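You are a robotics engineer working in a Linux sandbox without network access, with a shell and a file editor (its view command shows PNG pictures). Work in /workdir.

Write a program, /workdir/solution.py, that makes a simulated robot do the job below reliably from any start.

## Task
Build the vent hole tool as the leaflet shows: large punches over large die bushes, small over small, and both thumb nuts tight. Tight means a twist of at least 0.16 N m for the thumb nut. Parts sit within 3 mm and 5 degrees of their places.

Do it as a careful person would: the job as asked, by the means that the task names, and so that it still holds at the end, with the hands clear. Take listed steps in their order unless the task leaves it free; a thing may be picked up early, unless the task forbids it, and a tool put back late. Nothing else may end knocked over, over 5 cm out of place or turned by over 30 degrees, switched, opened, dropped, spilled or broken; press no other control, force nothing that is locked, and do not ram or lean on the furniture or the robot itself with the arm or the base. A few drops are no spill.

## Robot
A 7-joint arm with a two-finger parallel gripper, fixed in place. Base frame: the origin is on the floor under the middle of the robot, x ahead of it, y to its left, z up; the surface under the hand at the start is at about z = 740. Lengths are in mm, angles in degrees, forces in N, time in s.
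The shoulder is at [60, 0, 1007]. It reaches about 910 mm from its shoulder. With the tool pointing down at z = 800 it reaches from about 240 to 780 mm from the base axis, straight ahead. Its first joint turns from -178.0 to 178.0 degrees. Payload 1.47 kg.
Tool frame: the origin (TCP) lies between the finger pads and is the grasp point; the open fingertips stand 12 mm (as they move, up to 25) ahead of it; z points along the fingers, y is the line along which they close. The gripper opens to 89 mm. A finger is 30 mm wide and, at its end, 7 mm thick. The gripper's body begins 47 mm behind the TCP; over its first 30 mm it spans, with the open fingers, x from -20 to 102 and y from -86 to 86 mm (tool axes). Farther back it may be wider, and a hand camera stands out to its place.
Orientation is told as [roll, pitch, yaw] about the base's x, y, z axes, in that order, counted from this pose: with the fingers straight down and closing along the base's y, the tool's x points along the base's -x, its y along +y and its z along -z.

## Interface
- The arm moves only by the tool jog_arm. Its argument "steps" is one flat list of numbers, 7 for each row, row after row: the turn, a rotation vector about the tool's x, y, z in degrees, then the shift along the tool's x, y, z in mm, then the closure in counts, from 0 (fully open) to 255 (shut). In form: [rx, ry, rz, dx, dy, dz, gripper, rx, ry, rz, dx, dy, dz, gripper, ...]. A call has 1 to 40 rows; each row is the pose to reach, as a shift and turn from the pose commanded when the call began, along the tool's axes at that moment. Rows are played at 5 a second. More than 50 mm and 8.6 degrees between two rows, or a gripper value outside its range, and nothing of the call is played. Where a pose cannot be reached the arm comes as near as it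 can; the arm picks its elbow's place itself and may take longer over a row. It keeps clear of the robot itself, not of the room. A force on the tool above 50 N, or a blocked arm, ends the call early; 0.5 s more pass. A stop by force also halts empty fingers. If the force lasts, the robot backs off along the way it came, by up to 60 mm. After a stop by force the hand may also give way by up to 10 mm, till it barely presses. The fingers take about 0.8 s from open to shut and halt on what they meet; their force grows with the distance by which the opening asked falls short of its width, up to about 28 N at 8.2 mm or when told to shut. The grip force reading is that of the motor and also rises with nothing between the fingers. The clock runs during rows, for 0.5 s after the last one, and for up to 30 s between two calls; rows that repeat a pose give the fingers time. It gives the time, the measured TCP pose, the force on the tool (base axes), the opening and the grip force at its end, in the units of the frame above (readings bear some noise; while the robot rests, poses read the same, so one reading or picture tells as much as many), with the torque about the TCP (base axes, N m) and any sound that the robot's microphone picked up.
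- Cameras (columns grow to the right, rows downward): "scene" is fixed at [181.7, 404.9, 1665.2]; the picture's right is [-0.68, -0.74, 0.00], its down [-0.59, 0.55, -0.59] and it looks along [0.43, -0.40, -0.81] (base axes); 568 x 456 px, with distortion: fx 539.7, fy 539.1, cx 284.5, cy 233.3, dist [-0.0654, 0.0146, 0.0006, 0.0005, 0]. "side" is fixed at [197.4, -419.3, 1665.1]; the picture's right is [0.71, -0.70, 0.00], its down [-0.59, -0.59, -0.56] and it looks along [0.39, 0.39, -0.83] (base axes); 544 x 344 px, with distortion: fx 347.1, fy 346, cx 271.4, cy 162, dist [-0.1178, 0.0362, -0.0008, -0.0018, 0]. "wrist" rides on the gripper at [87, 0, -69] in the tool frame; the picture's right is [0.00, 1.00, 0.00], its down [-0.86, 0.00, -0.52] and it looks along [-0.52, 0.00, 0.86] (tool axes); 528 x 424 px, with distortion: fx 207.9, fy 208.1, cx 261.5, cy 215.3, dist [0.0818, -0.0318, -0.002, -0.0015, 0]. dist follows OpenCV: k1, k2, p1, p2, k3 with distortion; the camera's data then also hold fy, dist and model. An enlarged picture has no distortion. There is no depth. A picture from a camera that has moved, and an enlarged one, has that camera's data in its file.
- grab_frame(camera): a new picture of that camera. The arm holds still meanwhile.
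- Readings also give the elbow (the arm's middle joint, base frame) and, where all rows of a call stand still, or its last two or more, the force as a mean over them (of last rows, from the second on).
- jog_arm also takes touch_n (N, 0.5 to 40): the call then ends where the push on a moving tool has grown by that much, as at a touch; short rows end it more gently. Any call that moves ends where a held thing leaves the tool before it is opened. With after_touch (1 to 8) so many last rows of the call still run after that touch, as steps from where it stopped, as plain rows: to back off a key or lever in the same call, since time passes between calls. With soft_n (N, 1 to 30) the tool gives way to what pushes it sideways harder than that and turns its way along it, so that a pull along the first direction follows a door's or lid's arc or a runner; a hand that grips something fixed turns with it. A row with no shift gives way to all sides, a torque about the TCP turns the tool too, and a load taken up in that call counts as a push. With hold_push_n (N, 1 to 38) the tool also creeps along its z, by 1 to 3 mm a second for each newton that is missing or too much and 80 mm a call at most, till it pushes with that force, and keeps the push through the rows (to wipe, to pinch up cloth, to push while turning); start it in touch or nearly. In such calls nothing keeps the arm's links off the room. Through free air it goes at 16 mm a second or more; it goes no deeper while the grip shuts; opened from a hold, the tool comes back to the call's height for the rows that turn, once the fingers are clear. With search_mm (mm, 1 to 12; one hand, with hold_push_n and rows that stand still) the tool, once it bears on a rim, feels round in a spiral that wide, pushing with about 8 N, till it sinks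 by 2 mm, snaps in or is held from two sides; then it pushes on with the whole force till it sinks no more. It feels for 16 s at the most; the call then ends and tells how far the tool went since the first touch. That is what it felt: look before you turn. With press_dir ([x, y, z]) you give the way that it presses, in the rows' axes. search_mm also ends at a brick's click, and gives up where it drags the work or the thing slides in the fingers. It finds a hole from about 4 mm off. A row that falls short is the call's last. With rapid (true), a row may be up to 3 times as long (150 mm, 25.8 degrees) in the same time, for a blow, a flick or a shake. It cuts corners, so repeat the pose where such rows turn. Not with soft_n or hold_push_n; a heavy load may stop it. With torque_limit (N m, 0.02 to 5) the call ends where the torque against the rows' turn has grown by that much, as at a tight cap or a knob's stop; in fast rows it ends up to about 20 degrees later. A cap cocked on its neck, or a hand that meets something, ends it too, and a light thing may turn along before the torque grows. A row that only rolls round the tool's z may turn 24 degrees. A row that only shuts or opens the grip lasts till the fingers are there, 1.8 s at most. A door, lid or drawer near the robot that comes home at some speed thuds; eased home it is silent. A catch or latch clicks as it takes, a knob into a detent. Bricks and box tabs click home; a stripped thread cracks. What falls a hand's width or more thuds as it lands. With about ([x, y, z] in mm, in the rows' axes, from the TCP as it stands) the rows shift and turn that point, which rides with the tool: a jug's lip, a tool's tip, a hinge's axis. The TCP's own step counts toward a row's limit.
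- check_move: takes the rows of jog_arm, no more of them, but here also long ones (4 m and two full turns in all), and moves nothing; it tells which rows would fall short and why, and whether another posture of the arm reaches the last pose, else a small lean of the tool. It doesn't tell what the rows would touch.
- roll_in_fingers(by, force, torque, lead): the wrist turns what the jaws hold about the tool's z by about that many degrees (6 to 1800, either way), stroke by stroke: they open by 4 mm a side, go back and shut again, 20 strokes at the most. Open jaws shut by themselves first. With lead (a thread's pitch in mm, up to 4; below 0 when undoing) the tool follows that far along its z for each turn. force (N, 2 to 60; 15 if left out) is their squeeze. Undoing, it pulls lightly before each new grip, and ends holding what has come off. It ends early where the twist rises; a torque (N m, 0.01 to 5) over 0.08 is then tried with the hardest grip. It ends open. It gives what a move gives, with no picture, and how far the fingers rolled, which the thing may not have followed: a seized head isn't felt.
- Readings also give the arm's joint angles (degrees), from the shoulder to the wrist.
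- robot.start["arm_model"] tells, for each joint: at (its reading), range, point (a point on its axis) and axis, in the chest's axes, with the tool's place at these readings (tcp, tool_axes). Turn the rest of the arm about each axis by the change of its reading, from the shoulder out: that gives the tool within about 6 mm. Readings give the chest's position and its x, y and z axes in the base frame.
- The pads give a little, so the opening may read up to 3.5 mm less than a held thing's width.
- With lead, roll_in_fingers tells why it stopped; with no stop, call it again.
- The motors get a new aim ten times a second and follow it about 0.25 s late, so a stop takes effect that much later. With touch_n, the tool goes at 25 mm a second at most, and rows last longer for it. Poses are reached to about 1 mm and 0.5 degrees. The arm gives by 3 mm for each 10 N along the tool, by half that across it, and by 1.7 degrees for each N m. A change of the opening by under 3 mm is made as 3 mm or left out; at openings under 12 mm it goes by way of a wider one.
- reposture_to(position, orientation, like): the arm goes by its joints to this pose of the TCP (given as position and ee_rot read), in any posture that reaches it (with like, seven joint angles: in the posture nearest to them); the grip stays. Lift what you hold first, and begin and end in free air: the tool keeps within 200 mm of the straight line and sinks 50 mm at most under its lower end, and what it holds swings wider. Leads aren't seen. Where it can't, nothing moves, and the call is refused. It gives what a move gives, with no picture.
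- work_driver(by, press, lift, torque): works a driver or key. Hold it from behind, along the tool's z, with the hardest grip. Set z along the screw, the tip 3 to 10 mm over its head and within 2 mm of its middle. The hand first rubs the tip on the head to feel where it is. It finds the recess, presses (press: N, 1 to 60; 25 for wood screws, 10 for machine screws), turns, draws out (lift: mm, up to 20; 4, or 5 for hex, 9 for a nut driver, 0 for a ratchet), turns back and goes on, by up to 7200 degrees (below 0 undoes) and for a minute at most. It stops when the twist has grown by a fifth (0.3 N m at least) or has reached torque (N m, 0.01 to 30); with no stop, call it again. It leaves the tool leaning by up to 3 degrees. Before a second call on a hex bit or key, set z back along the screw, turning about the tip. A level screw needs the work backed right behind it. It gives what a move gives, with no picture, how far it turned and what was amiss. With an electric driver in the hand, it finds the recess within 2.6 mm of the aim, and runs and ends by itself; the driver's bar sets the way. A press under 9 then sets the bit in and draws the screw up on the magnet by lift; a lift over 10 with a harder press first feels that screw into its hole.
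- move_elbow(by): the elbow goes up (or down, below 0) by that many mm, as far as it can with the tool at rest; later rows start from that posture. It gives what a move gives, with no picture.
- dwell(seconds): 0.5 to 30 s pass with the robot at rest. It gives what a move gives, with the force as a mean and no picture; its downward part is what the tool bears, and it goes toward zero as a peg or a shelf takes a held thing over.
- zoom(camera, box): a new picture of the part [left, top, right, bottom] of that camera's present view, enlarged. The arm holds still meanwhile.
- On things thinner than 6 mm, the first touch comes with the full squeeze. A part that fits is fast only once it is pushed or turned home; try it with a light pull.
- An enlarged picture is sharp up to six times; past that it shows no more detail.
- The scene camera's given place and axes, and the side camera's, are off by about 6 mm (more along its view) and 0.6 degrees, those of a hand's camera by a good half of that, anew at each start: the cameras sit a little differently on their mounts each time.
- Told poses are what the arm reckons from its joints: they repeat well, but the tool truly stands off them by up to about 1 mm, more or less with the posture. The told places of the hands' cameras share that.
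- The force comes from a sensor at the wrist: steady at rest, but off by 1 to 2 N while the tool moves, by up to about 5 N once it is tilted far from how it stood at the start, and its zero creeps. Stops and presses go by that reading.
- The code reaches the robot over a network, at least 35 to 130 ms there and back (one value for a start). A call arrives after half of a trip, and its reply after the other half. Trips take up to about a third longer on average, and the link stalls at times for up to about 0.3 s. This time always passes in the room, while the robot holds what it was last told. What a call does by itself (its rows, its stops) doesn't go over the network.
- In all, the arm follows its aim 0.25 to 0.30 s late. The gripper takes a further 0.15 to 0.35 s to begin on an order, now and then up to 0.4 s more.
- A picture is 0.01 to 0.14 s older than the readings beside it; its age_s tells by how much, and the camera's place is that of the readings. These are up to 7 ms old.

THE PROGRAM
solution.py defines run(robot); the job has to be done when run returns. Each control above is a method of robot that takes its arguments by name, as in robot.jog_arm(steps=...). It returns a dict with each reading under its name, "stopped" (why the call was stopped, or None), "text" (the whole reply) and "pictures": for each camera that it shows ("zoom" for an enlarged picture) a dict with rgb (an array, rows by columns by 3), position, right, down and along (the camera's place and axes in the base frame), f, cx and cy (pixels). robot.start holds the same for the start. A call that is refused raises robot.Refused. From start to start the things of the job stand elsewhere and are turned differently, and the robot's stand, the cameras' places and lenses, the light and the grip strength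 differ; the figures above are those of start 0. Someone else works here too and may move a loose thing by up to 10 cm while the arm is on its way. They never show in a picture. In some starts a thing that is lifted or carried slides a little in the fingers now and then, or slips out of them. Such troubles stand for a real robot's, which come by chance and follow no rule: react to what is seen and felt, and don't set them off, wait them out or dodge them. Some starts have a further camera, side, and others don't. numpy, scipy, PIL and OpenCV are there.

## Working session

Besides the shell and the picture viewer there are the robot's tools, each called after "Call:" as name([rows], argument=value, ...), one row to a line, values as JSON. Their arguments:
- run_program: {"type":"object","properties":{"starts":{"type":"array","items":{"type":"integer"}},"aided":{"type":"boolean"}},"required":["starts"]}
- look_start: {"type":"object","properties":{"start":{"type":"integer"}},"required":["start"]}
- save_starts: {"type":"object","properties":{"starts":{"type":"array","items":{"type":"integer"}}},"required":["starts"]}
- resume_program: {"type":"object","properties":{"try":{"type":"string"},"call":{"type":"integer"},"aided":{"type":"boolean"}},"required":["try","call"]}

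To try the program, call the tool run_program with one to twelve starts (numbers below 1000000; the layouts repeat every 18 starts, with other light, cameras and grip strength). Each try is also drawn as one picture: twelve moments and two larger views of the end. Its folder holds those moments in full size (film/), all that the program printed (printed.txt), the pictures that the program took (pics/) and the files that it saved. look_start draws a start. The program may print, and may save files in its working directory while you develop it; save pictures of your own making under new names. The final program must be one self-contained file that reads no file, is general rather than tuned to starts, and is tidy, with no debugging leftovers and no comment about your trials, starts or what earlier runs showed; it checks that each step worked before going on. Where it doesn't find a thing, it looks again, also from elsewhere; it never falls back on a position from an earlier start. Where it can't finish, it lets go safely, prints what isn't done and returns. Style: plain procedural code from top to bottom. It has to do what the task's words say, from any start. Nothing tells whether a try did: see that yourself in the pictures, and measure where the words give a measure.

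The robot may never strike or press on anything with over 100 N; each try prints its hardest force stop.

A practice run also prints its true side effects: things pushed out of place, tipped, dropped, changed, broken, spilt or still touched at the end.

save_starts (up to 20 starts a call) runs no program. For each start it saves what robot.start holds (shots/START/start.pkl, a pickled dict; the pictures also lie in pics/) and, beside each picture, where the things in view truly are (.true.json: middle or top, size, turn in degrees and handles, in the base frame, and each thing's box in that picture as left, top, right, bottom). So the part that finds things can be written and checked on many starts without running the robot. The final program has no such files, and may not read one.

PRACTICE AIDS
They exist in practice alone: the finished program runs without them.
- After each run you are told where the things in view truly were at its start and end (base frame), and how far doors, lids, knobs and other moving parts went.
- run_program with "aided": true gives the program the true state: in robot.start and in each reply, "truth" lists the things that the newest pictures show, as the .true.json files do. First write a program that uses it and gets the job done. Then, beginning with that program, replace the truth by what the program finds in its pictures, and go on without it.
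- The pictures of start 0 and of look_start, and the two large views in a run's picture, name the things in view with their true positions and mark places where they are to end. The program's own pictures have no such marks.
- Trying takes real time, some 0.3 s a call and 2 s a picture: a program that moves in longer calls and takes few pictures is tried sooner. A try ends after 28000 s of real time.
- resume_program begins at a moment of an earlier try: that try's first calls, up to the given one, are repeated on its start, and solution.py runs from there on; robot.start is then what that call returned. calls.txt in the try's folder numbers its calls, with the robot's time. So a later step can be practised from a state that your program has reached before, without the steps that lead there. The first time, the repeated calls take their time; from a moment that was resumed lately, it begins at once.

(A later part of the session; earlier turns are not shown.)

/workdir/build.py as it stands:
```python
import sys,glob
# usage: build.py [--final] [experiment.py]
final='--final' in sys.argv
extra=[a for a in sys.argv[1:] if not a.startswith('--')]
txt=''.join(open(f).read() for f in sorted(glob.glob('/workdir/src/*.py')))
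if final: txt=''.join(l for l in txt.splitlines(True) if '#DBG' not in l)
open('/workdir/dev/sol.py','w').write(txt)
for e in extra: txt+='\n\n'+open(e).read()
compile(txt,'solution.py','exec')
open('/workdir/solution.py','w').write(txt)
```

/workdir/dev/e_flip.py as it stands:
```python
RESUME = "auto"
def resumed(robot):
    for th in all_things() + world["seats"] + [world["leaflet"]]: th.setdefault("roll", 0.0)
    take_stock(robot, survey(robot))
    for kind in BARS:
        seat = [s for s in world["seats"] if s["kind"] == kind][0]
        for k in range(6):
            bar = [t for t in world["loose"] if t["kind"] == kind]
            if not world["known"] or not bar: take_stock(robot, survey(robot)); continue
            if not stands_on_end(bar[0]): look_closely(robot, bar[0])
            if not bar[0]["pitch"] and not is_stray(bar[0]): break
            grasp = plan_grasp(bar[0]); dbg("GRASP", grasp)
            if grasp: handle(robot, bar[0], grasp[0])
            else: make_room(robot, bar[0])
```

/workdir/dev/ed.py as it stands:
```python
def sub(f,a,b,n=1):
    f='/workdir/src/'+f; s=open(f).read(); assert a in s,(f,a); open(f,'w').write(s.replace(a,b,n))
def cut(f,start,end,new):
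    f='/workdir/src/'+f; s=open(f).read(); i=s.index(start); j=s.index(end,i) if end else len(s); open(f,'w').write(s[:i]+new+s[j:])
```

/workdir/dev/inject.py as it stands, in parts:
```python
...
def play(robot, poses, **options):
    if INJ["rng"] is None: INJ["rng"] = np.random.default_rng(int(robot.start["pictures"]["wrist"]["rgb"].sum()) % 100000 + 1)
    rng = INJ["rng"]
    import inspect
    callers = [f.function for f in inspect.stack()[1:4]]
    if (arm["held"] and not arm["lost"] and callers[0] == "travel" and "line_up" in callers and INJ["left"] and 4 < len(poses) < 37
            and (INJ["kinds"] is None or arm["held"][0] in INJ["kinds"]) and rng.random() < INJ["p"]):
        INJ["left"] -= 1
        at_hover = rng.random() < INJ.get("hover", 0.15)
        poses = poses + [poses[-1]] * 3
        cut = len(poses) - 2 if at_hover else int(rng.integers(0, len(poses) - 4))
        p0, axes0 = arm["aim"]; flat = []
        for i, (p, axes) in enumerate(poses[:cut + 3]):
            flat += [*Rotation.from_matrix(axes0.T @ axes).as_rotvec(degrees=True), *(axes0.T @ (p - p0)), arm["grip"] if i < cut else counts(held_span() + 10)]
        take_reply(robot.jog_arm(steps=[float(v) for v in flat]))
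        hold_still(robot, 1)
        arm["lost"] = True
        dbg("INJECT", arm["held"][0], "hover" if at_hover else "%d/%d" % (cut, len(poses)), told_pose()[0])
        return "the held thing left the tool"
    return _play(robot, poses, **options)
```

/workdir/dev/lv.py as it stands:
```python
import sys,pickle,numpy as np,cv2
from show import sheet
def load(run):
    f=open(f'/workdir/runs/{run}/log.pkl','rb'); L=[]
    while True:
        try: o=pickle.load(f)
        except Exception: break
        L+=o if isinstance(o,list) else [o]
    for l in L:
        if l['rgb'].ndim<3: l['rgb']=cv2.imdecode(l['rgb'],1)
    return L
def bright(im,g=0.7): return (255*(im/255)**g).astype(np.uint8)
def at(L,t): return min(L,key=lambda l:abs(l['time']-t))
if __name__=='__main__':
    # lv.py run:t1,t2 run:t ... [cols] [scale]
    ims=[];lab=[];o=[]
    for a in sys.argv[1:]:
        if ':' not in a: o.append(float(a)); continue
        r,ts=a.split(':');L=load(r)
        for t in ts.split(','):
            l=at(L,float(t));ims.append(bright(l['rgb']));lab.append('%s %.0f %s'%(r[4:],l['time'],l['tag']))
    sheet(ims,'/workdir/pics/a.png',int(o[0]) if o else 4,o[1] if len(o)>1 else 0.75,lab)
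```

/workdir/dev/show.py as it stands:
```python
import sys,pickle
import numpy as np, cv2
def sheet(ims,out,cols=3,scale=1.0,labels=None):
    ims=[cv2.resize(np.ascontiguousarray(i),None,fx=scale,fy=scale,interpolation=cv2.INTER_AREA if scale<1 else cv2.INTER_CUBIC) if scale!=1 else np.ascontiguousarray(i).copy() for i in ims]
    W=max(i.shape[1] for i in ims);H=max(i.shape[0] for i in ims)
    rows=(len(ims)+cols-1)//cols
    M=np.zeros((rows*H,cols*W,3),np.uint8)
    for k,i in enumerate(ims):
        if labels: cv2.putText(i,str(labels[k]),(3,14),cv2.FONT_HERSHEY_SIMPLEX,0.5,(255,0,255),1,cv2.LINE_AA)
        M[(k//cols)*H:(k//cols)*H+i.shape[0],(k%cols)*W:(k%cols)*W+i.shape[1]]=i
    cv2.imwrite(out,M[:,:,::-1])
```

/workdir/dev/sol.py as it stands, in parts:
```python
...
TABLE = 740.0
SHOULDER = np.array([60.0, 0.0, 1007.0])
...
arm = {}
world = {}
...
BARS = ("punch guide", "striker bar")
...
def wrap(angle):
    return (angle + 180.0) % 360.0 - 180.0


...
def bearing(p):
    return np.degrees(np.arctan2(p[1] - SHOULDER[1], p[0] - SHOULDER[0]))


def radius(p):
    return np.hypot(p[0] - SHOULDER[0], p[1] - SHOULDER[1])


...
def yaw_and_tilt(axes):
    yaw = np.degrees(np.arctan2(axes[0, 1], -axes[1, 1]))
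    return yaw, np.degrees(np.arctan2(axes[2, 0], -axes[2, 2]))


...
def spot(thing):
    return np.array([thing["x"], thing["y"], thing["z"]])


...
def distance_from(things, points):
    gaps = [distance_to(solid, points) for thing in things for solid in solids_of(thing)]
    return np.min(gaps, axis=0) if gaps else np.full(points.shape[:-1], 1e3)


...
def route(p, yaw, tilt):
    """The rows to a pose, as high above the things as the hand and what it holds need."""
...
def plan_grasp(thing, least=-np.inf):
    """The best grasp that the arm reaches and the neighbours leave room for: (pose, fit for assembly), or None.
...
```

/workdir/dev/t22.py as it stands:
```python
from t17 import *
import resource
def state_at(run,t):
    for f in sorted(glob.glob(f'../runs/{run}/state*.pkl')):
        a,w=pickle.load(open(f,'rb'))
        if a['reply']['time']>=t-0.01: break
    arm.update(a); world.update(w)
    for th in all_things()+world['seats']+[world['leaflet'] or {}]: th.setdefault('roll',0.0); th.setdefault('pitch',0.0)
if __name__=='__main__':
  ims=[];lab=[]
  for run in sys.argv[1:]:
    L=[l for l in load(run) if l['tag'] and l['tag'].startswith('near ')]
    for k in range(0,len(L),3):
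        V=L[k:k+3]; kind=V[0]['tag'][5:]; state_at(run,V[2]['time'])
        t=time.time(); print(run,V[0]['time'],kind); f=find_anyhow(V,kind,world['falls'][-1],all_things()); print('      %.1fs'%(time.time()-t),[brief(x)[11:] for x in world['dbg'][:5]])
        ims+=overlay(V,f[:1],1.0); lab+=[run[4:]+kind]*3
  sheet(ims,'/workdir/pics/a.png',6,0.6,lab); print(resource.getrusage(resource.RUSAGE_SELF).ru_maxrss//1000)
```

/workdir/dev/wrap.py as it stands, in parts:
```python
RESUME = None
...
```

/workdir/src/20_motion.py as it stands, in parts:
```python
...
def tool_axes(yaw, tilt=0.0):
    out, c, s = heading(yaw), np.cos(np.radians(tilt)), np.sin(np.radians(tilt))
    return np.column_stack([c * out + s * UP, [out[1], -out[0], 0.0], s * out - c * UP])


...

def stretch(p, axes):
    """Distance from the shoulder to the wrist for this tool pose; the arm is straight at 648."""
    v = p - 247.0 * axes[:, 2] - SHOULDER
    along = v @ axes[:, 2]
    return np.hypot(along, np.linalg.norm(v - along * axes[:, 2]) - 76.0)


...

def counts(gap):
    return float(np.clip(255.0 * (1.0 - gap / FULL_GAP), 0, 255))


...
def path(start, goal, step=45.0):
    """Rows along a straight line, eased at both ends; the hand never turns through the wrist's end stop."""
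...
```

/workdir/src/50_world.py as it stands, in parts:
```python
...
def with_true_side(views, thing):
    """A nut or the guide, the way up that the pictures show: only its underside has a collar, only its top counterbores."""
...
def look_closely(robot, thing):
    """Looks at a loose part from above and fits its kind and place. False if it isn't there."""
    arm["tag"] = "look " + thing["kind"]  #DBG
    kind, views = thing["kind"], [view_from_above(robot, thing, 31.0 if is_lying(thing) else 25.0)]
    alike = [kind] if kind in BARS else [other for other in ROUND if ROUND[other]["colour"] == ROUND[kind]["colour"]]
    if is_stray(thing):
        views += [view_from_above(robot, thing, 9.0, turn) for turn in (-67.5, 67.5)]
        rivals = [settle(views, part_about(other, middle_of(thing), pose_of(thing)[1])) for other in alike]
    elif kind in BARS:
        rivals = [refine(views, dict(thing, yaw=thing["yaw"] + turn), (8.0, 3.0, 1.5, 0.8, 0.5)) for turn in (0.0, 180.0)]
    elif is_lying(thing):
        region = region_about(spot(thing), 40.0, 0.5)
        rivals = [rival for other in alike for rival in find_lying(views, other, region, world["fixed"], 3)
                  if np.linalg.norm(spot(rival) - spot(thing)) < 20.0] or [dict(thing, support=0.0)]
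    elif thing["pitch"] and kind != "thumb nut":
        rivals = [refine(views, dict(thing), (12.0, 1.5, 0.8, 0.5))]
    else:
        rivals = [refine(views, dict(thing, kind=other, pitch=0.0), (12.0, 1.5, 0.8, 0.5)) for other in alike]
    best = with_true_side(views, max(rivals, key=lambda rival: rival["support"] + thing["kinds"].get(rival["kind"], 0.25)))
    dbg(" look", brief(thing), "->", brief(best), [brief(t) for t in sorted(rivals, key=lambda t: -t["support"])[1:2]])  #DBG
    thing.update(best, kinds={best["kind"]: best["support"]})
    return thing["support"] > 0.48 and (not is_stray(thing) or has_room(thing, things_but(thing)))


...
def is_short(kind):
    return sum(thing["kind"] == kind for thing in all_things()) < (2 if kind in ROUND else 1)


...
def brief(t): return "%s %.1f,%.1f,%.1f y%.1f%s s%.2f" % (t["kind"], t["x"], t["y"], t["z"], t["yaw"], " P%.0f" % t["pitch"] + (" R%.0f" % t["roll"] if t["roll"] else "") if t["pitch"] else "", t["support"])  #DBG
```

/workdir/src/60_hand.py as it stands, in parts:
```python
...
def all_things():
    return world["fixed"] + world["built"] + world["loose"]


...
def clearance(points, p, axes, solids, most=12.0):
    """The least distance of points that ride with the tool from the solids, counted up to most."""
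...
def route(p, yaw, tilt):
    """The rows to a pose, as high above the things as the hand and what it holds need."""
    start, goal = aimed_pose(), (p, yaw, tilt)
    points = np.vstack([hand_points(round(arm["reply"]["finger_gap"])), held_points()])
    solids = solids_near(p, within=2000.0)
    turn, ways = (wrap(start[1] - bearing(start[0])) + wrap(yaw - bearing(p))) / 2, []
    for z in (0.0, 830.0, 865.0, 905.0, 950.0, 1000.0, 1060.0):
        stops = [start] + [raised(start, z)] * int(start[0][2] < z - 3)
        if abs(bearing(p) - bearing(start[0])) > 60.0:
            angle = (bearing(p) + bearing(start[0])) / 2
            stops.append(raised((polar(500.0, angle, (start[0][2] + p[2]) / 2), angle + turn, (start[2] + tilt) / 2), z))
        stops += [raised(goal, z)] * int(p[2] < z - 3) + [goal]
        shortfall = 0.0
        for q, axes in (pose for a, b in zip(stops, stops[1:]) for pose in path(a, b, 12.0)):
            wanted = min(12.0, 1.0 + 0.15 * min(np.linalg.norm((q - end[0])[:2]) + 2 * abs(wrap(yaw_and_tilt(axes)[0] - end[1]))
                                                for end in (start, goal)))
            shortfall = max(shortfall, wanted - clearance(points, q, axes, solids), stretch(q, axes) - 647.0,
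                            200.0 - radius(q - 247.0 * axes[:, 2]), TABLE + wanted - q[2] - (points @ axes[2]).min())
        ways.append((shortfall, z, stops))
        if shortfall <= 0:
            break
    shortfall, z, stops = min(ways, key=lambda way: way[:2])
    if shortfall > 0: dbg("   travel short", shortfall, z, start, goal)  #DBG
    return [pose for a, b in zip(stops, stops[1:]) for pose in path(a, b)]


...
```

```bash
cd /workdir; cut -c1-230 runs/018_start12/dbg.txt | grep -v "oblong\|stock"
```

```text
 371.8  upright [-74.7, 48.2, 88.6, 114.9, -45.8, 65.0, -35.8]
 394.6  seated -45.0 [-7.63  0.67  0.  ] s0.38
 398.2  seated 45.0 [-7.45 -1.56  0.  ] s0.25
 408.9 anyhow 36 ['striker bar 560.0,6.0,848.1 y89.8 s0.92']
 432.9  look striker bar 560.0,6.0,848.1 y89.8 s0.92 -> striker bar 559.9,6.4,848.1 y89.8 s0.91 []
 432.9 seek large spring sleeve [' 219.5,345.5,740.0 y84.0 P90 s0.28', ' 696.5,653.0,740.0 y60.0 P90 s0.31']
 447.4  upright [-75.7, 42.4, 96.6, 105.5, -36.6, 75.7, -39.9]
 451.7  look large spring sleeve 219.5,345.5,740.0 y84.0 P90 s0.28 -> large spring sleeve 219.5,345.5,740.0 y84.0 P90 s0.00 []
 456.6  look large spring sleeve 696.5,653.0,740.0 y60.0 P90 s0.31 -> large spring sleeve 696.5,653.0,740.0 y60.0 P90 s0.00 []
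 465.5  upright [-125.3, -63.8, 161.5, 49.4, 25.6, 28.4, -11.4]
 476.6 anyhow 60 []
 492.2 anyhow 60 []
 507.9 anyhow 60 []
 516.3  counterbores -0.00
 516.3  look punch guide 665.8,53.8,740.0 y94.3 s0.54 -> punch guide 666.4,54.2,740.0 y-85.7 P180 s0.86 ['punch guide 666.5,54.1,740.0 y274.3 s0.42']
 516.3 GRASP ((array([665.59,  65.26, 769.55]), 94.30002996298273, 20.0), False)
 522.4  grasp room 5.4 cost 10.4 turn 88 tilt 20 slide -12 z 2.9 False
 527.3  taken gap 42.1 force 28.1 err [-0.19  0.34 -0.25]
 531.5  held [0.12] s0.66 [-2.08  1.53] s0.71 gap 42.1 force 27.3
 535.4  set down punch guide 687.7,204.0,740.0 y258.0 P180 s0.00 [ 0.13  0.28 -0.4 ] tilt 20
 542.8  counterbores 0.00
 542.8  look punch guide 687.7,204.0,740.0 y258.0 P180 s1.00 -> punch guide 688.1,204.0,740.0 y257.9 P180 s0.85 ['punch guide 688.1,203.7,740.0 y437.9 P180 s0.58']
 542.8 GRASP ((array([686.42, 195.91, 768.16]), np.float64(437.9379649389016), 55.0), False)
 547.0  grasp room 6.0 cost 0.0 turn 61 tilt 55 slide -16 z 1.7 False
 552.3  missed, gap 0.0
 574.5 seek small die bush [' 735.5,35.0,740.0 y24.0 P90 s0.59', ' 538.1,655.2,740.0 y0.0 s0.38', ' 422.0,833.0,740.0 y48.0 P90 s0.32']
 593.2  look small die bush 735.5,35.0,740.0 y24.0 P90 s0.59 -> buffer ring 733.5,36.0,740.0 y108.0 P90 s0.61 ['small die bush 734.5,35.5,740.0 y20.0 P90 s0.59']
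 599.7  look small die bush 538.1,655.2,740.0 y0.0 s0.38 -> small die bush 540.2,640.5,740.0 y0.0 s0.04 ['large punch 537.8,644.6,740.0 y0.0 s0.05']
 602.1  look small die bush 422.0,833.0,740.0 y48.0 P90 s0.32 -> small die bush 422.0,833.0,740.0 y48.0 P90 s0.00 []
 602.1 seek small punch [' 669.5,36.5,740.0 y120.0 P84 s0.33', ' 660.5,93.5,740.0 y36.0 P84 s0.33', ' 641.0,-212.5,740.0 y84.0 P84 s0.33', ' 538.1,655.2,740.0 y0.0 s0.38']
 614.8  look small punch 669.5,36.5,740.0 y120.0 P84 s0.33 -> small punch 667.5,46.0,740.0 y300.0 P84 s0.33 ['small punch 676.5,29.5,740.0 y116.0 P84 s0.33']
 619.1  look small punch 660.5,93.5,740.0 y36.0 P84 s0.33 -> small punch 665.5,90.0,740.0 y28.0 P84 s0.31 []
 624.5  look small punch 641.0,-212.5,740.0 y84.0 P84 s0.33 -> small punch 641.0,-212.5,740.0 y84.0 P84 s0.00 []
 632.4  look small die bush 538.1,655.2,740.0 y0.0 s0.38 -> small die bush 539.5,640.3,740.0 y0.0 s0.04 ['large die bush 538.4,643.2,740.0 y0.0 s0.04']
 639.5  look small punch 200.0,-347.5,740.0 y180.0 P84 s0.39 -> small punch 200.0,-347.5,740.0 y180.0 P84 s0.00 []
 654.9 anyhow 60 []
 654.9 anyhow 60 ['small punch 632.7,-100.5,781.0 y141.6 P9 s0.81', 'small punch 633.4,-102.4,799.2 y128.4 P45 s0.74', 'small punch 622.6,-94.9,807.5 y107.3 P32 s0.42']
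 695.5  look small punch 632.7,-100.5,781.0 y141.6 P9 s0.81 -> large punch 643.5,-113.8,771.9 y129.1 P47 s0.18 ['buffer ring 638.5,-94.7,828.4 y115.8 P90 s0.09']
 718.2  look small punch 633.4,-102.4,799.2 y128.4 P45 s0.74 -> large punch 637.3,-97.6,802.9 y101.6 P34 s0.14 ['small die bush 638.6,-99.6,808.0 y107.1 P49 s0.13']
 740.7 anyhow 60 ['small die bush 672.9,-316.2,742.3 y141.4 P25 s0.36']
 758.4  look small die bush 672.9,-316.2,742.3 y141.4 P25 s0.36 -> small punch 671.2,-310.1,721.9 y-118.4 P12 s0.47 ['buffer ring 669.3,-312.8,752.7 y-46.0 P16 s0.35']
 758.4 anyhow 60 ['small punch 788.0,-247.2,754.2 y-172.8 P12 s0.49', 'small punch 787.9,-252.1,765.4 y162.6 P36 s0.44', 'small punch 767.3,-252.6,781.0 y-141.2 s0.41']
 787.8  look small punch 788.0,-247.2,754.2 y-172.8 P12 s0.49 -> large punch 788.9,-245.7,735.2 y43.7 s0.79 ['small punch 791.4,-248.7,746.4 y116.5 P11 s0.53']
 805.7  look small punch 787.9,-252.1,765.4 y162.6 P36 s0.44 -> small die bush 789.1,-245.7,759.9 y-37.6 s0.42 ['large die bush 790.0,-249.5,758.0 y50.4 s0.32']
 827.4 anyhow 60 ['small die bush 703.3,108.2,739.1 y-102.5 P70 s0.35']
 847.1  look small die bush 703.3,108.2,739.1 y-102.5 P70 s0.35 -> small die bush 703.2,108.4,744.2 y78.3 P90 s0.29 ['buffer ring 698.7,106.1,740.0 y-102.3 P90 s0.25']
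 847.1 anyhow 60 ['small punch 813.5,97.5,744.6 y50.5 P132 s0.40', 'small punch 808.7,117.2,789.0 y82.5 P84 s0.40']
 878.2  look small punch 813.5,97.5,744.6 y50.5 P132 s0.40 -> buffer ring 820.9,101.2,766.6 y172.5 P69 s0.24 ['small punch 813.1,96.6,745.4 y102.4 P126 s0.18']
 894.7  look small punch 808.7,117.2,789.0 y82.5 P84 s0.40 -> large die bush 806.7,125.8,747.8 y-87.3 P90 s0.30 ['small die bush 811.6,126.4,778.4 y-81.0 P90 s0.27']
 914.8 anyhow 60 []
 914.8 anyhow 60 ['small punch 777.0,-61.6,737.7 y-160.8 P64 s0.63', 'small punch 812.1,89.6,802.5 y174.7 P94 s0.41']
 946.2  look small punch 777.0,-61.6,737.7 y-160.8 P64 s0.63 -> small punch 777.2,-61.6,738.6 y-160.2 P65 s0.64 ['large punch 776.5,-59.5,737.6 y-161.3 P68 s0.39']
 955.8  counterbores 0.00
 955.8  look punch guide 708.9,203.0,740.0 y78.5 s0.53 -> punch guide 709.3,203.2,740.0 y-101.5 P180 s0.86 ['punch guide 709.3,203.2,740.0 y258.5 s0.42']
 955.8 GRASP ((array([707.62, 195.08, 768.16]), 78.48805010439882, 55.0), False)
 960.6  grasp room 6.0 cost 0.0 turn 62 tilt 55 slide -16 z 1.7 False
 965.6  taken gap 42.1 force 27.9 err [-0.12 -0.68 -0.36]
 972.0  held [0.34] s0.52 [-0.09 -0.35] s0.55 gap 42.1 force 27.7
 976.0  set down punch guide 635.5,256.2,740.0 y294.0 P90 s0.00 [-0.47 -0.26 -0.86] tilt -35
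 981.6 GRASP ((array([645.4 , 234.09, 848.57]), 474.0, 55.0), False)
 986.9  grasp room 6.0 cost 0.0 turn 92 tilt 55 slide 16 z 107.5 False
 997.1  taken gap 42.1 force 27.8 err [-0.2   0.11 -0.27]
1003.5  held [0.29] s0.51 [0.29 0.03] s0.51 gap 42.1 force 27.7
1008.5  set down punch guide 662.9,268.4,740.0 y294.0 s0.00 [-0.3   0.04 -1.47] tilt -35
1017.5  counterbores 0.61
1017.5  look punch guide 662.9,268.4,740.0 y294.0 s1.00 -> punch guide 663.1,268.1,740.0 y293.9 s0.78 ['punch guide 664.7,266.3,740.0 y473.8 s0.43']
1020.0  look striker bar 712.5,-1.5,740.0 y298.1 s0.86 -> striker bar 712.9,-0.5,740.0 y298.2 s0.81 ['striker bar 712.9,-0.5,740.0 y478.2 s0.81']
```

View /workdir/runs/018_start12/film.png

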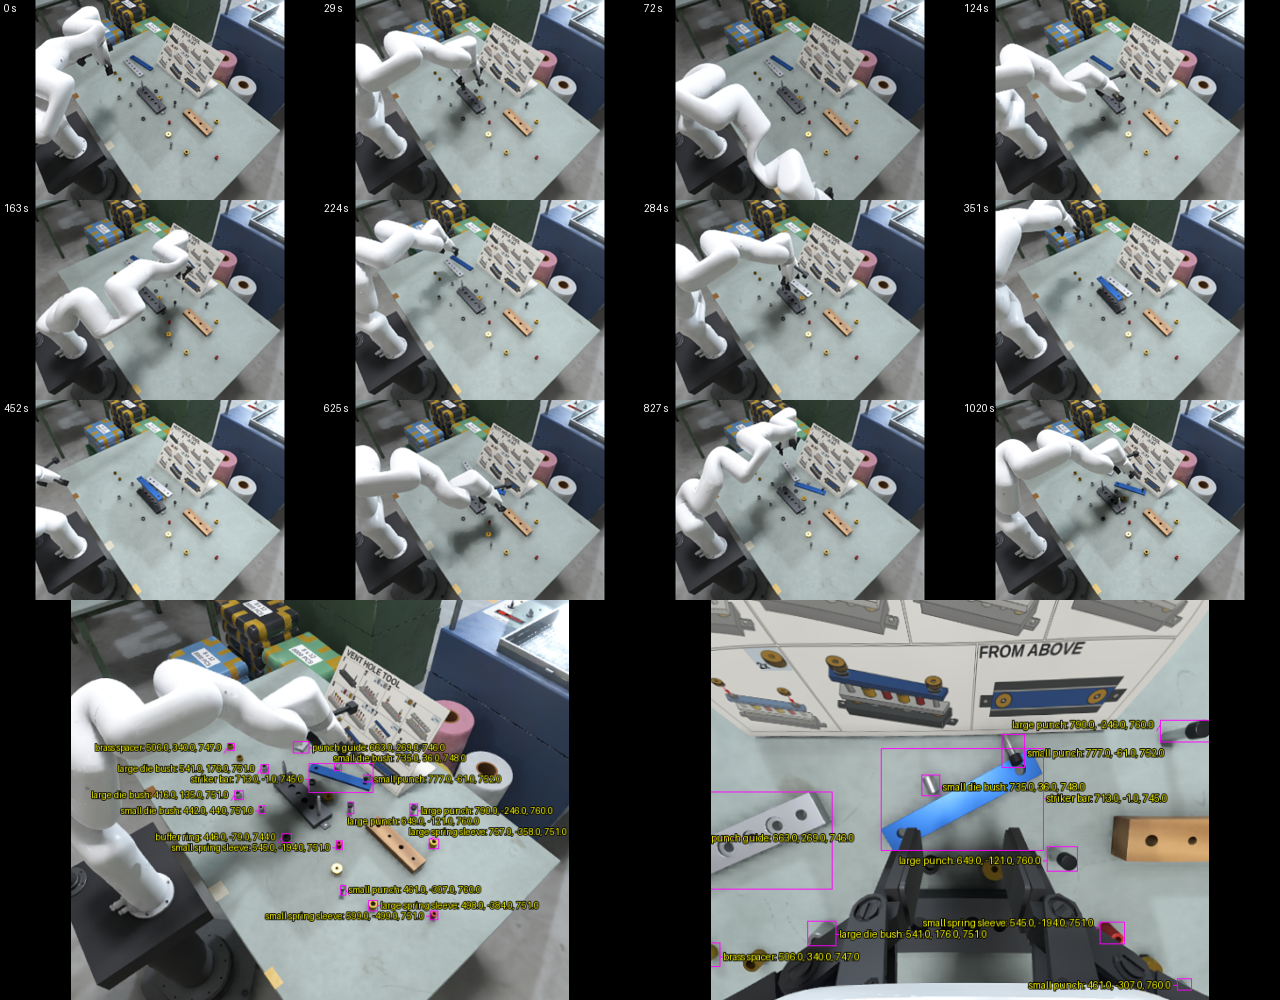

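```bash
cd /workdir/dev; python3 - <<'EOF'
from lv import *
L=load('018_start12')
for l in L:
    if 505<l['time']<560: print(l['time'],l['tag'],l['joints'],l['tool'][0].round())
EOF
python3 lv.py 018_start12:516,531,542,563,565,567 3 0.7; grep stock ../runs/018_start12/dbg.txt | head -1 | tr "'" "\n" | grep -i "sleeve"
```

```text
507.9 near [-0.9, 28.3, 6.2, 89.3, 6.2, 59.1, -71.2] [671.  72. 911.]
516.3 look punch guide [12.1, 12.8, -7.0, 122.8, 4.5, 19.4, -3.5] [643.  52. 901.]
531.5 held punch guide [3.5, 44.6, 14.1, 86.4, 12.5, 41.7, -73.9] [691. 216. 797.]
542.8 look punch guide [26.7, 21.5, -9.1, 110.1, 6.9, 23.6, -4.7] [666. 197. 901.]
small spring sleeve 544.2,-194.3,740.0 y0.0 s0.92
small spring sleeve 597.9,-498.4,740.0 y0.0 s0.91
large spring sleeve 754.9,-357.5,740.0 y0.0 s0.90
```

View /workdir/pics/a.png

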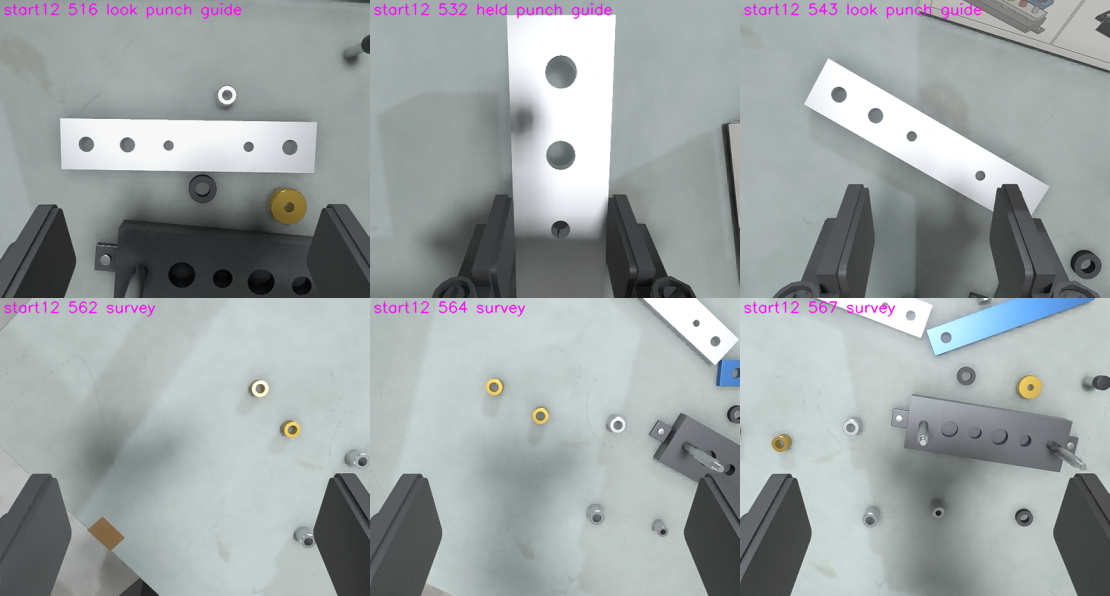

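```bash
cd /workdir/dev; cat > t24.py <<'EOF'
from t22 import *
S=pickle.load(open('../shots/0/start.pkl','rb')); M=S['arm_model']
print(M if len(str(M))<1500 else str(M)[:1500])
J=M['joints'] if 'joints' in M else None
def fk(q):
    pts=[np.array(j['point'],float) for j in J]+[np.array(M['tcp'],float)]; ax=[np.array(j['axis'],float) for j in J]
    for i,j in enumerate(J):
        R=Rotation.from_rotvec(np.radians(q[i]-j['at'])*ax[i]).as_matrix()
        for k in range(i+1,8): pts[k]=pts[i]+R@(pts[k]-pts[i])
        for k in range(i+1,7): ax[k]=R@ax[k]
    return np.array(pts)+[0,0,1007],ax
rows=[]
for run in ['015_start9','015_start11','016_start26','016_start35','016_start34','018_start12','016_start9']:
    for l in load(run):
        p,A=l['tool']; yaw,tilt=yaw_and_tilt(A)
        if abs(tilt)>30 and p[2]<860:
            P,ax=fk(l['joints']); w0=p-247*A[:,2]; v=SHOULDER-w0; u=v-(v@A[:,2])*A[:,2]; w=w0+76*u/np.linalg.norm(u)
            print(run[4:],'%.0f tilt %.0f turn %.0f r %.0f'%(l['time'],tilt,wrap(yaw-bearing(p)),radius(p)),'w',P[5].round(),'pred-w',(w-P[5]).round(),'elbow z',P[3][2].round(),'j6',l['joints'][5])
EOF
python3 t24.py | awk 'NR<=1 || NR%2==0' | head -30
```

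```text
{'at': [-86.8, -55.36, 46.84, 112.82, 38.92, 107.53, 137.93], 'range': [[-175.0, 175.0], [-116.0, 118.0], [-175.0, 175.0], [-3.0, 181.0], [-175.0, 175.0], [-95.0, 178.0], [-175.0, 175.0]], 'point': [[60.0, 0.0, 0.0], [60.0, 0.0, 0.0], [46.6, 240.7, 166.5], [85.9, 222.4, 196.1], [348.1, 51.9, 355.8], [348.1, 51.9, 355.8], [404.2, 1.1, 258.6]], 'axis': [[0.0, 0.0, 1.0], [0.9984, 0.0557, 0.0], [-0.0459, 0.8215, 0.5684], [0.6599, 0.4521, -0.6002], [0.7091, -0.6389, 0.2983], [0.6696, 0.7428, -0.0007], [-0.0028, 0.0015, -1.0]], 'slides': [False, False, False, False, False, False, False], 'tcp': [403.8, 1.3, 108.8], 'tool_axes': [[-1.0, -0.0006, 0.0028], [-0.0006, 1.0, 0.0015], [-0.0028, 0.0015, -1.0]]}Traceback (most recent call last):
  File "/workdir/dev/t24.py", line 17, in <module>
    P,ax=fk(l['joints']); w0=p-247*A[:,2]; v=SHOULDER-w0; u=v-(v@A[:,2])*A[:,2]; w=w0+76*u/np.linalg.norm(u)
         ~~^^^^^^^^^^^^^
  File "/workdir/dev/t24.py", line 6, in fk
    pts=[np.array(j['point'],float) for j in J]+[np.array(M['tcp'],float)]; ax=[np.array(j['axis'],float) for j in J]
                                             ^
TypeError: 'NoneType' object is not iterable
```

```bash
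cd /workdir/dev; sed -i "s/^print(M if.*//; s/^J=.*/J=[dict(at=a,point=p,axis=x) for a,p,x in zip(M['at'],M['point'],M['axis'])]/" t24.py; python3 t24.py | awk 'NR%2==0' | head -30
```

```text
start9 304 tilt 30 turn 58 r 765 w [553. 395. 972.] pred-w [ 2. -2. -1.] elbow z 1057.0 j6 50.5
start26 72 tilt 42 turn -0 r 856 w [411. 529. 936.] pred-w [-10.   5.  -0.] elbow z 1030.0 j6 20.2
start26 81 tilt 42 turn -0 r 647 w [376. 292. 933.] pred-w [-20.  15.  -3.] elbow z 1211.0 j6 -18.1
start26 248 tilt -32 turn -0 r 544 w [ 495.  427. 1048.] pred-w [ 3. -3.  0.] elbow z 1133.0 j6 95.0
start26 295 tilt 42 turn 0 r 848 w [544. 397. 903.] pred-w [-0.  0. -0.] elbow z 1025.0 j6 14.8
start26 634 tilt 40 turn 42 r 808 w [540. 406. 951.] pred-w [-4.  5.  3.] elbow z 1037.0 j6 36.2
start26 642 tilt 40 turn 0 r 654 w [347. 329. 935.] pred-w [ 6. -5.  1.] elbow z 1210.0 j6 -14.2
start34 426 tilt 47 turn -0 r 433 w [265. -19. 912.] pred-w [-5. 26. -3.] elbow z 1246.0 j6 -54.2
start34 458 tilt -35 turn 58 r 446 w [ 528.  111. 1043.] pred-w [-28.  38. -14.] elbow z 1197.0 j6 88.3
start34 913 tilt 42 turn -69 r 562 w [ 503.  165. 1012.] pred-w [-35.  24. -35.] elbow z 1225.0 j6 58.6
start34 921 tilt 42 turn -1 r 437 w [ 388.   11. 1042.] pred-w [-113.   -1. -102.] elbow z 1293.0 j6 10.4
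start34 1339 tilt -35 turn 0 r 516 w [ 637. -163. 1040.] pred-w [-10. -21.   2.] elbow z 1119.0 j6 100.6
start34 1550 tilt 30 turn 25 r 816 w [658. 221. 952.] pred-w [-1.  3.  1.] elbow z 1030.0 j6 38.4
start12 1004 tilt -35 turn 90 r 660 w [ 553.  349. 1017.] pred-w [-12.  12. -11.] elbow z 1129.0 j6 69.2
start9 556 tilt 30 turn 58 r 765 w [560. 388. 969.] pred-w [-3.  4.  2.] elbow z 1042.0 j6 51.9
```

```bash
cd /workdir/dev; cat > /tmp/e4.py <<'EOF'
import sys; sys.path.insert(0,'/workdir/dev')
from ed import *
cut('20_motion.py','def stretch(','def counts','''def wrist_of(p, axes):
    """The middle of the wrist for this tool pose: behind the hand, and set off toward the shoulder."""
    behind = p - 247.0 * axes[:, 2]
    aside = axes[:, :2] @ (axes[:, :2].T @ (SHOULDER - behind))
    return behind + 76.0 * aside / np.linalg.norm(aside)


def stretch(p, axes):
    """Distance from the shoulder to the wrist; the arm is straight at 648."""
    return np.linalg.norm(wrist_of(p, axes) - SHOULDER)


def forearm_room(p, axes):
    """The room under the wrist and the forearm, which a leaning hand brings low."""
    wrist = wrist_of(p, axes)
    if wrist[2] > TABLE + 190.0:
        return np.inf
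    return distance_from(all_things(), np.linspace(wrist, wrist + 0.25 * (SHOULDER - wrist), 5)).min() - 55.0


def reachable(p, yaw, tilt=0.0):
    axes = tool_axes(yaw, tilt)
    behind = p - 247.0 * axes[:, 2]
    return (215.0 < stretch(p, axes) < 643.0 and radius(behind) > 230.0 and abs(wrap(yaw - bearing(behind))) < 165.0
            and forearm_room(p, axes) > 5.0)


''')
sub('60_hand.py','''            shortfall = max(shortfall, wanted - clearance(points, q, axes, solids), stretch(q, axes) - 647.0,
                            200.0 - radius(q - 247.0 * axes[:, 2]), TABLE + wanted - q[2] - (points @ axes[2]).min())''',
'''            room = min(clearance(points, q, axes, solids), forearm_room(q, axes), q[2] + (points @ axes[2]).min() - TABLE)
            shortfall = max(shortfall, wanted - room, stretch(q, axes) - 647.0, 200.0 - radius(q - 247.0 * axes[:, 2]))''')
sub('50_world.py','''    best = with_true_side(views, max(rivals, key=lambda rival: rival["support"] + thing["kinds"].get(rival["kind"], 0.25)))
''','''    expected = {other: 0.25 + 0.1 * is_short(other) for other in alike} | thing["kinds"]
    best = with_true_side(views, max(rivals, key=lambda rival: rival["support"] + expected[rival["kind"]]))
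''')
EOF
python3 /tmp/e4.py; cd ..; grep -n "most=" src/*.py; grep -n "reachable(.*,.*,.*,.*," src/*.py | head; python3 build.py; cat > dev/t25.py <<'EOF'
# effect of the forearm check on the natural layouts
from t22 import *
sol.dbg=lambda *a:None
seen=set()
for run in sorted(glob.glob('../runs/01[3567]_*'))[::-1]:
    n=int(run.split('start')[1])%18; fs=sorted(glob.glob(run+'/state*.pkl'))
    if n in seen or not fs: continue
    a,w=pickle.load(open(fs[0],'rb')); arm.update(a); world.update(w)
    for th in all_things()+[world['leaflet']]: th.setdefault('roll',0.0); th.setdefault('pitch',0.0)
    if world['built']: continue
    seen.add(n); out=[]
    for th in world['loose']:
        if radius(spot(th))<700 or th['support']<0.55: continue
        arm['why']=None; g=plan_grasp(th); w1=arm['why']
        fr=sol.forearm_room; sol.forearm_room=lambda *a:99; arm['why']=None; g2=plan_grasp(th); sol.forearm_room=fr
        if w1!=arm['why']: out.append((brief(th),w1,arm['why']))
    print(n,out)
EOF
cd dev; python3 t25.py
```

```text
src/60_hand.py:46:def clearance(points, p, axes, solids, most=12.0):
src/50_world.py:53:        if reachable(p, out + turn, tilt) and clearance(hand_points(89), p, tool_axes(out + turn, tilt), solids, 20.0) >= 20.0:
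src/70_pick.py:317:            if (reachable(p, yaw, tilt) and reachable(p + height_of(thing) * UP, yaw, tilt)
src/70_pick.py:363:            for veer in (0.0, -15.0, 15.0) if reachable(p, out, tilt) and reachable(p + 30 * UP, out, tilt) else ():
7 []
5 []
4 []
3 []
2 []
16 []
15 []
13 []
12 []
10 []
1 []
0 []
9 []
17 []
14 []
11 []
8 [('large die bush 724.1,546.9,740.0 y0.0 s0.64', 'room 6.0 cost 8.6 turn -8 tilt 42 slide -5 z 8.7 False', 'room 6.0 cost 8.6 turn 0 tilt 42 slide -5 z 8.7 False')]
6 []
```

```bash
cd /workdir; python3 - <<'EOF'
s=open('dev/e_flip.py').read().replace('for kind in BARS:','for kind in BARS[::-1]:')
s+='''seek_on_table = lambda *a: None
_sot = seek_on_things
def seek_on_things(robot, kinds):
    if kinds == BARS: _sot(robot, kinds)
'''
open('dev/e_flip.py','w').write(s)
EOF
python3 build.py dev/wrap.py dev/e_flip.py
```

```text
(no output)
```

Call:
resume_program(try="017_start12", call=203)

```text
start 12: the program ran to its end; ended at 596 s after 128 calls; force stops 0; side effects: none; picture: runs/019_start12/film.png
truly, at the start (base frame, mm): large die bush middle [541.0, 176.0, 751.0], turned 179.0 degrees; large spring sleeve middle [498.0, -384.0, 751.0], turned 92.0 degrees; large punch middle [649.0, -121.0, 760.0], turned 112.0 degrees; small die bush middle [710.0, 28.0, 751.0], turned 78.0 degrees; small spring sleeve middle [599.0, -499.0, 751.0], turned -107.0 degrees; small punch middle [461.0, -307.0, 760.0], turned -166.0 degrees; large die bush middle [416.0, 135.0, 751.0], turned 118.0 degrees; large spring sleeve middle [757.0, -358.0, 751.0], turned -17.0 degrees; large punch middle [790.0, -246.0, 760.0], turned -178.0 degrees; small die bush middle [442.0, 44.0, 751.0], turned -11.0 degrees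; small spring sleeve middle [545.0, -194.0, 751.0], turned 131.0 degrees; small punch middle [755.0, -72.0, 760.0], turned 179.0 degrees; punch guide middle [634.0, 308.0, 746.0], turned -91.0 degrees; striker bar middle [709.0, 315.0, 745.0], turned -81.0 degrees; brass spacer middle [506.0, 340.0, 747.0], turned -39.0 degrees; buffer ring middle [446.0, -79.0, 744.0], turned -70.0 degrees
truly, at the end (base frame, mm): large die bush middle [541.0, 176.0, 751.0], turned 179.0 degrees; large spring sleeve middle [498.0, -384.0, 751.0], turned 92.0 degrees; large punch middle [649.0, -121.0, 760.0], turned 112.0 degrees; small die bush middle [710.0, 28.0, 751.0], turned 78.0 degrees; small spring sleeve middle [599.0, -499.0, 751.0], turned -107.0 degrees; small punch middle [461.0, -307.0, 760.0], turned -166.0 degrees; large die bush middle [416.0, 135.0, 751.0], turned 118.0 degrees; large spring sleeve middle [757.0, -358.0, 751.0], turned -17.0 degrees; large punch middle [790.0, -246.0, 760.0], turned -178.0 degrees; small die bush middle [442.0, 44.0, 751.0], turned -11.0 degrees; small spring sleeve middle [545.0, -194.0, 751.0], turned 131.0 degrees; small punch middle [755.0, -72.0, 760.0], turned 179.0 degrees; punch guide middle [689.0, 205.0, 746.0], turned 63.0 degrees; striker bar middle [643.0, 311.0, 745.0], turned 58.0 degrees; brass spacer middle [506.0, 340.0, 747.0], turned -39.0 degrees; buffer ring middle [446.0, -79.0, 744.0], turned -70.0 degrees
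/workdir/runs/017_start12/state0203.pkl 0.20100000000002383
mem 309 built 0 surveys 4 t 595.4
```

Call:
resume_program(try="017_start3", call=128)

```text
start 3: the program ran to its end; ended at 287 s after 70 calls; force stops 0; side effects: none; picture: runs/020_start3/film.png
truly, at the start (base frame, mm): large die bush middle [740.0, 177.0, 751.0], turned 74.0 degrees; large spring sleeve middle [671.0, 17.0, 751.0], turned -25.0 degrees; large punch middle [682.0, 164.0, 760.0], turned 126.0 degrees; small die bush middle [584.0, 219.0, 751.0], turned 42.0 degrees; small spring sleeve middle [490.0, -391.0, 751.0], turned -91.0 degrees; small punch middle [505.0, -170.0, 760.0], turned -133.0 degrees; large die bush middle [692.0, 111.0, 751.0], turned -81.0 degrees; large spring sleeve middle [602.0, -183.0, 751.0], turned 97.0 degrees; large punch middle [642.0, -39.0, 760.0], turned -35.0 degrees; small die bush middle [828.0, 286.0, 751.0], turned -27.0 degrees; small spring sleeve middle [620.0, -126.0, 751.0], turned 80.0 degrees; small punch middle [558.0, -148.0, 760.0], turned 104.0 degrees; punch guide middle [471.0, -25.0, 746.0], turned 109.0 degrees; striker bar middle [503.0, 272.0, 745.0], turned -79.0 degrees; brass spacer middle [670.0, 395.0, 747.0], turned 41.0 degrees; buffer ring middle [436.0, 144.0, 744.0], turned 0.0 degrees
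truly, at the end (base frame, mm): large die bush middle [740.0, 177.0, 751.0], turned 74.0 degrees; large spring sleeve middle [671.0, 17.0, 751.0], turned -25.0 degrees; large punch middle [682.0, 164.0, 760.0], turned 126.0 degrees; small die bush middle [584.0, 219.0, 751.0], turned 42.0 degrees; small spring sleeve middle [490.0, -391.0, 751.0], turned -91.0 degrees; small punch middle [505.0, -170.0, 760.0], turned -133.0 degrees; large die bush middle [692.0, 111.0, 751.0], turned -81.0 degrees; large spring sleeve middle [602.0, -183.0, 751.0], turned 97.0 degrees; large punch middle [642.0, -39.0, 760.0], turned -35.0 degrees; small die bush middle [828.0, 286.0, 751.0], turned -27.0 degrees; small spring sleeve middle [620.0, -126.0, 751.0], turned 80.0 degrees; small punch middle [558.0, -148.0, 760.0], turned 104.0 degrees; punch guide middle [442.0, -80.0, 746.0], turned 78.0 degrees; striker bar middle [538.0, 144.0, 745.0], turned -152.0 degrees; brass spacer middle [670.0, 395.0, 747.0], turned 41.0 degrees; buffer ring middle [436.0, 144.0, 744.0], turned 0.0 degrees
/workdir/runs/017_start3/state0128.pkl 0.100999999999909
mem 310 built 0 surveys 4 t 287.0
```

```bash
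cd /workdir; for r in runs/019_* runs/020_*; do echo $r; cut -c1-200 $r/dbg.txt | grep -v "oblong\|stock"; done
```

```text
runs/019_start12
 371.8  upright [-74.7, 48.2, 88.6, 114.9, -45.8, 65.0, -35.8]
 394.7  seated -45.0 [-7.66  0.48  0.  ] s0.38
 398.3  seated 45.0 [-7.66 -1.84  0.  ] s0.25
 409.0 anyhow 36 ['striker bar 559.9,6.1,847.9 y-90.1 s0.91']
 434.2  look striker bar 559.9,6.1,847.9 y-90.1 s0.91 -> striker bar 559.9,6.4,848.1 y-90.2 s0.91 []
 448.3  upright [-75.8, 42.3, 96.6, 105.7, -36.7, 75.4, -39.5]
 457.6  look striker bar 559.9,6.4,848.1 y-90.2 s0.91 -> striker bar 559.6,6.0,847.8 y-90.1 s0.91 []
 457.6 GRASP ((array([559.62,   5.96, 874.39]), -90.11033285812138, 0.0), False)
 465.4  grasp room 6.0 cost 0.0 turn -91 tilt 0 slide 0 z 109.8 True
 465.4  hover [ 0.15 -0.47  0.  ] yaw 0.0 s0.94
 469.8  taken gap 33.8 force 27.7 err [-0.11  0.12  0.01]
 469.8    in hand [-0.19] s0.93
 477.8  held [-0.43] s0.92 [-0.32 -0.09] s0.92 gap 33.8 force 27.3
 482.0  set down striker bar 642.7,309.9,740.0 y58.0 s0.00 [ 0.22 -0.11 -1.35] tilt 0
 488.8  look striker bar 642.7,309.9,740.0 y58.0 s1.00 -> striker bar 643.4,309.5,740.0 y238.0 s0.86 ['striker bar 643.4,309.5,740.0 y58.0 s0.86']
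 491.2  counterbores 0.00
 491.2  look punch guide 666.0,54.2,740.0 y94.3 s0.54 -> punch guide 666.6,54.0,740.0 y-85.8 P180 s0.87 ['punch guide 666.7,53.7,740.0 y274.2 s0.42']
 491.2 GRASP ((array([665.81,  65.03, 769.55]), -85.81905793972079, -20.0), False)
 496.5  grasp room 5.0 cost 10.4 turn -92 tilt -20 slide 12 z 2.9 False
 501.5  taken gap 42.1 force 28.0 err [-0.21 -0.23  0.05]
 503.1    travel short 7.743191247162827 830.0 (array([665.81,  65.03, 799.55]), np.float64(-85.8190579397208), np.float64(-20.0)) (array([691.81, 171.39, 794.6 ]), np.float64(76.0), np.float64(-20.00
 507.0    stop: out of reach [-13.51 -46.39  34.9 ] [0.1, 0.0, -2.8] [8.9, 72.1, 9.3, 24.3, -7.0, 103.8, 6.4]
 507.0    travel short 0.37946627503799846 1060.0 (array([678.3, 125. , 829.5]), np.float64(6.502606870986568), np.float64(-20.00025242458276)) (array([645.95, 118.46, 950.  ]), np.float64(6.502606870
 514.0  upright [-4.6, 39.5, 5.7, 90.6, 20.4, 53.6, 72.9]
 517.4  held [-1.29] s0.54 [-1.28 -0.02] s0.54 gap 42.1 force 27.3
 517.4  SLID [-1.29]
 518.5  held [-0.03] s0.48 [-0.   -0.04] s0.48 gap 42.1 force 28.2
 522.7  set down punch guide 694.4,181.9,740.0 y76.0 P180 s0.00 [-0.01  0.01 -1.08] tilt -20
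 530.5  counterbores 0.00
 530.5  look punch guide 694.4,181.9,740.0 y76.0 P180 s1.00 -> punch guide 695.2,182.1,740.0 y76.0 P180 s0.85 ['punch guide 695.1,181.7,740.0 y256.0 P180 s0.57']
 530.5 GRASP ((array([693.18, 174.12, 768.16]), np.float64(76.02528345985944), 55.0), False)
 534.6  grasp room 6.0 cost 0.0 turn 61 tilt 55 slide -16 z 1.7 False
 539.5  taken gap 42.1 force 27.7 err [0.22 0.38 0.04]
 547.9  held [-2.2] s0.34 [-3.14 -1.17] s0.41 gap 42.1 force 28.2
 547.9  SLID [-2.2]
 548.9  held [0.31] s0.41 [-1.1  -1.03] s0.46 gap 42.1 force 28.1
 552.6  set down punch guide 436.7,217.5,740.0 y120.0 P90 s0.00 [-0.12  0.73  0.95] tilt -35
 558.6 GRASP ((array([424.6 , 238.5 , 848.57]), 300.0, 55.0), False)
 563.9  grasp room 6.0 cost 0.0 turn -93 tilt 55 slide 16 z 107.5 False
 573.9  taken gap 42.1 force 28.0 err [ 0.1  -0.3   0.03]
 580.5  held [1.03] s0.33 [ 1.12 -0.16] s0.33 gap 42.1 force 28.0
 580.5  SLID [1.03]
 581.6  held [0.1] s0.33 [ 0.12 -0.18] s0.34 gap 42.1 force 27.4
 585.7  set down punch guide 687.7,204.0,740.0 y63.0 s0.00 [ 0.14  0.05 -1.31] tilt -35
 595.4  counterbores 0.51
 595.4  look punch guide 687.7,204.0,740.0 y63.0 s1.00 -> punch guide 688.7,204.4,740.0 y243.0 s0.76 ['punch guide 687.7,202.4,740.0 y63.3 s0.45']
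runs/020_start3
 185.5  seated -45.0 [-4.23 -0.78  0.  ] s0.06
 189.1  seated 45.0 [-3.73  0.45  0.  ] s0.09
 199.5 anyhow 36 ['punch guide 500.3,-15.1,739.8 y171.0 P-171 R0 s0.87']
 233.2  upright [-89.8, -37.5, 79.3, 126.7, 34.2, 60.5, 41.0]
 236.2  counterbores 0.44
 236.2  look punch guide 500.3,-15.1,739.8 y171.0 P-171 R0 s0.87 -> punch guide 500.0,-15.0,739.7 y-8.7 P-9 R1 s0.84 []
 245.7  look striker bar 538.3,143.7,740.0 y208.2 s0.92 -> striker bar 538.2,144.0,740.0 y208.4 s0.90 ['striker bar 538.2,144.0,740.0 y388.4 s0.90']
 255.3  counterbores 0.51
 255.3  look punch guide 500.0,-15.0,739.7 y-8.7 P-9 R1 s0.84 -> punch guide 500.4,-14.4,740.1 y-8.8 P-9 R0 s0.82 []
 255.3 GRASP ((array([498.63, -14.17, 784.4 ]), -8.847877786600336, -10.0), False)
 260.8  grasp room 6.0 cost 7.0 turn -7 tilt -10 slide 6 z 19.7 False
 266.2  taken gap 42.0 force 23.3 err [-0.03  0.07  0.2 ]
 273.9  held [1.63] s0.49 [1.46 0.77] s0.50 gap 42.0 force 23.0
 273.9  SLID [1.63]
 274.8  held [0.09] s0.47 [-0.19  0.6 ] s0.50 gap 42.0 force 22.5
 278.8  set down punch guide 441.5,-81.1,740.0 y-102.0 s0.00 [ 0.28 -0.05 -0.01] tilt -19
 287.0  counterbores 0.66
 287.0  look punch guide 441.5,-81.1,740.0 y-102.0 s1.00 -> punch guide 442.2,-80.2,740.0 y-102.1 s0.84 ['punch guide 442.8,-77.9,740.0 y78.1 s0.42']
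```

```bash
cd /workdir
sed -i 's/^INJ = dict(.*/INJ = dict(left=4, p=0.3, kinds=None, rng=None, hover=0.1, weight={"punch guide": 2.3, "striker bar": 2.3, "large die bush": 0.1, "small die bush": 0.1, "brass spacer": 0.3, "large spring sleeve": 0.2, "small spring sleeve": 0.2, "large punch": 0.4, "small punch": 0.4})/; s/rng.random() < INJ\["p"\])/rng.random() < INJ["p"] * INJ["weight"].get(arm["held"][0], 1.0))/; s/^        INJ\["left"\] -= 1/        INJ["left"] -= 1; INJ["weight"][arm["held"][0]] = 0.15/' dev/inject.py; grep -n weight dev/inject.py | cut -c1-150; python3 build.py dev/wrap.py dev/inject.py; cp -r src src_020
```

```text
2:INJ = dict(left=4, p=0.3, kinds=None, rng=None, hover=0.1, weight={"punch guide": 2.3, "striker bar": 2.3, "large die bush": 0.1, "small die bush": 
10:            and (INJ["kinds"] is None or arm["held"][0] in INJ["kinds"]) and rng.random() < INJ["p"] * INJ["weight"].get(arm["held"][0], 1.0)):
11:        INJ["left"] -= 1; INJ["weight"][arm["held"][0]] = 0.15
```

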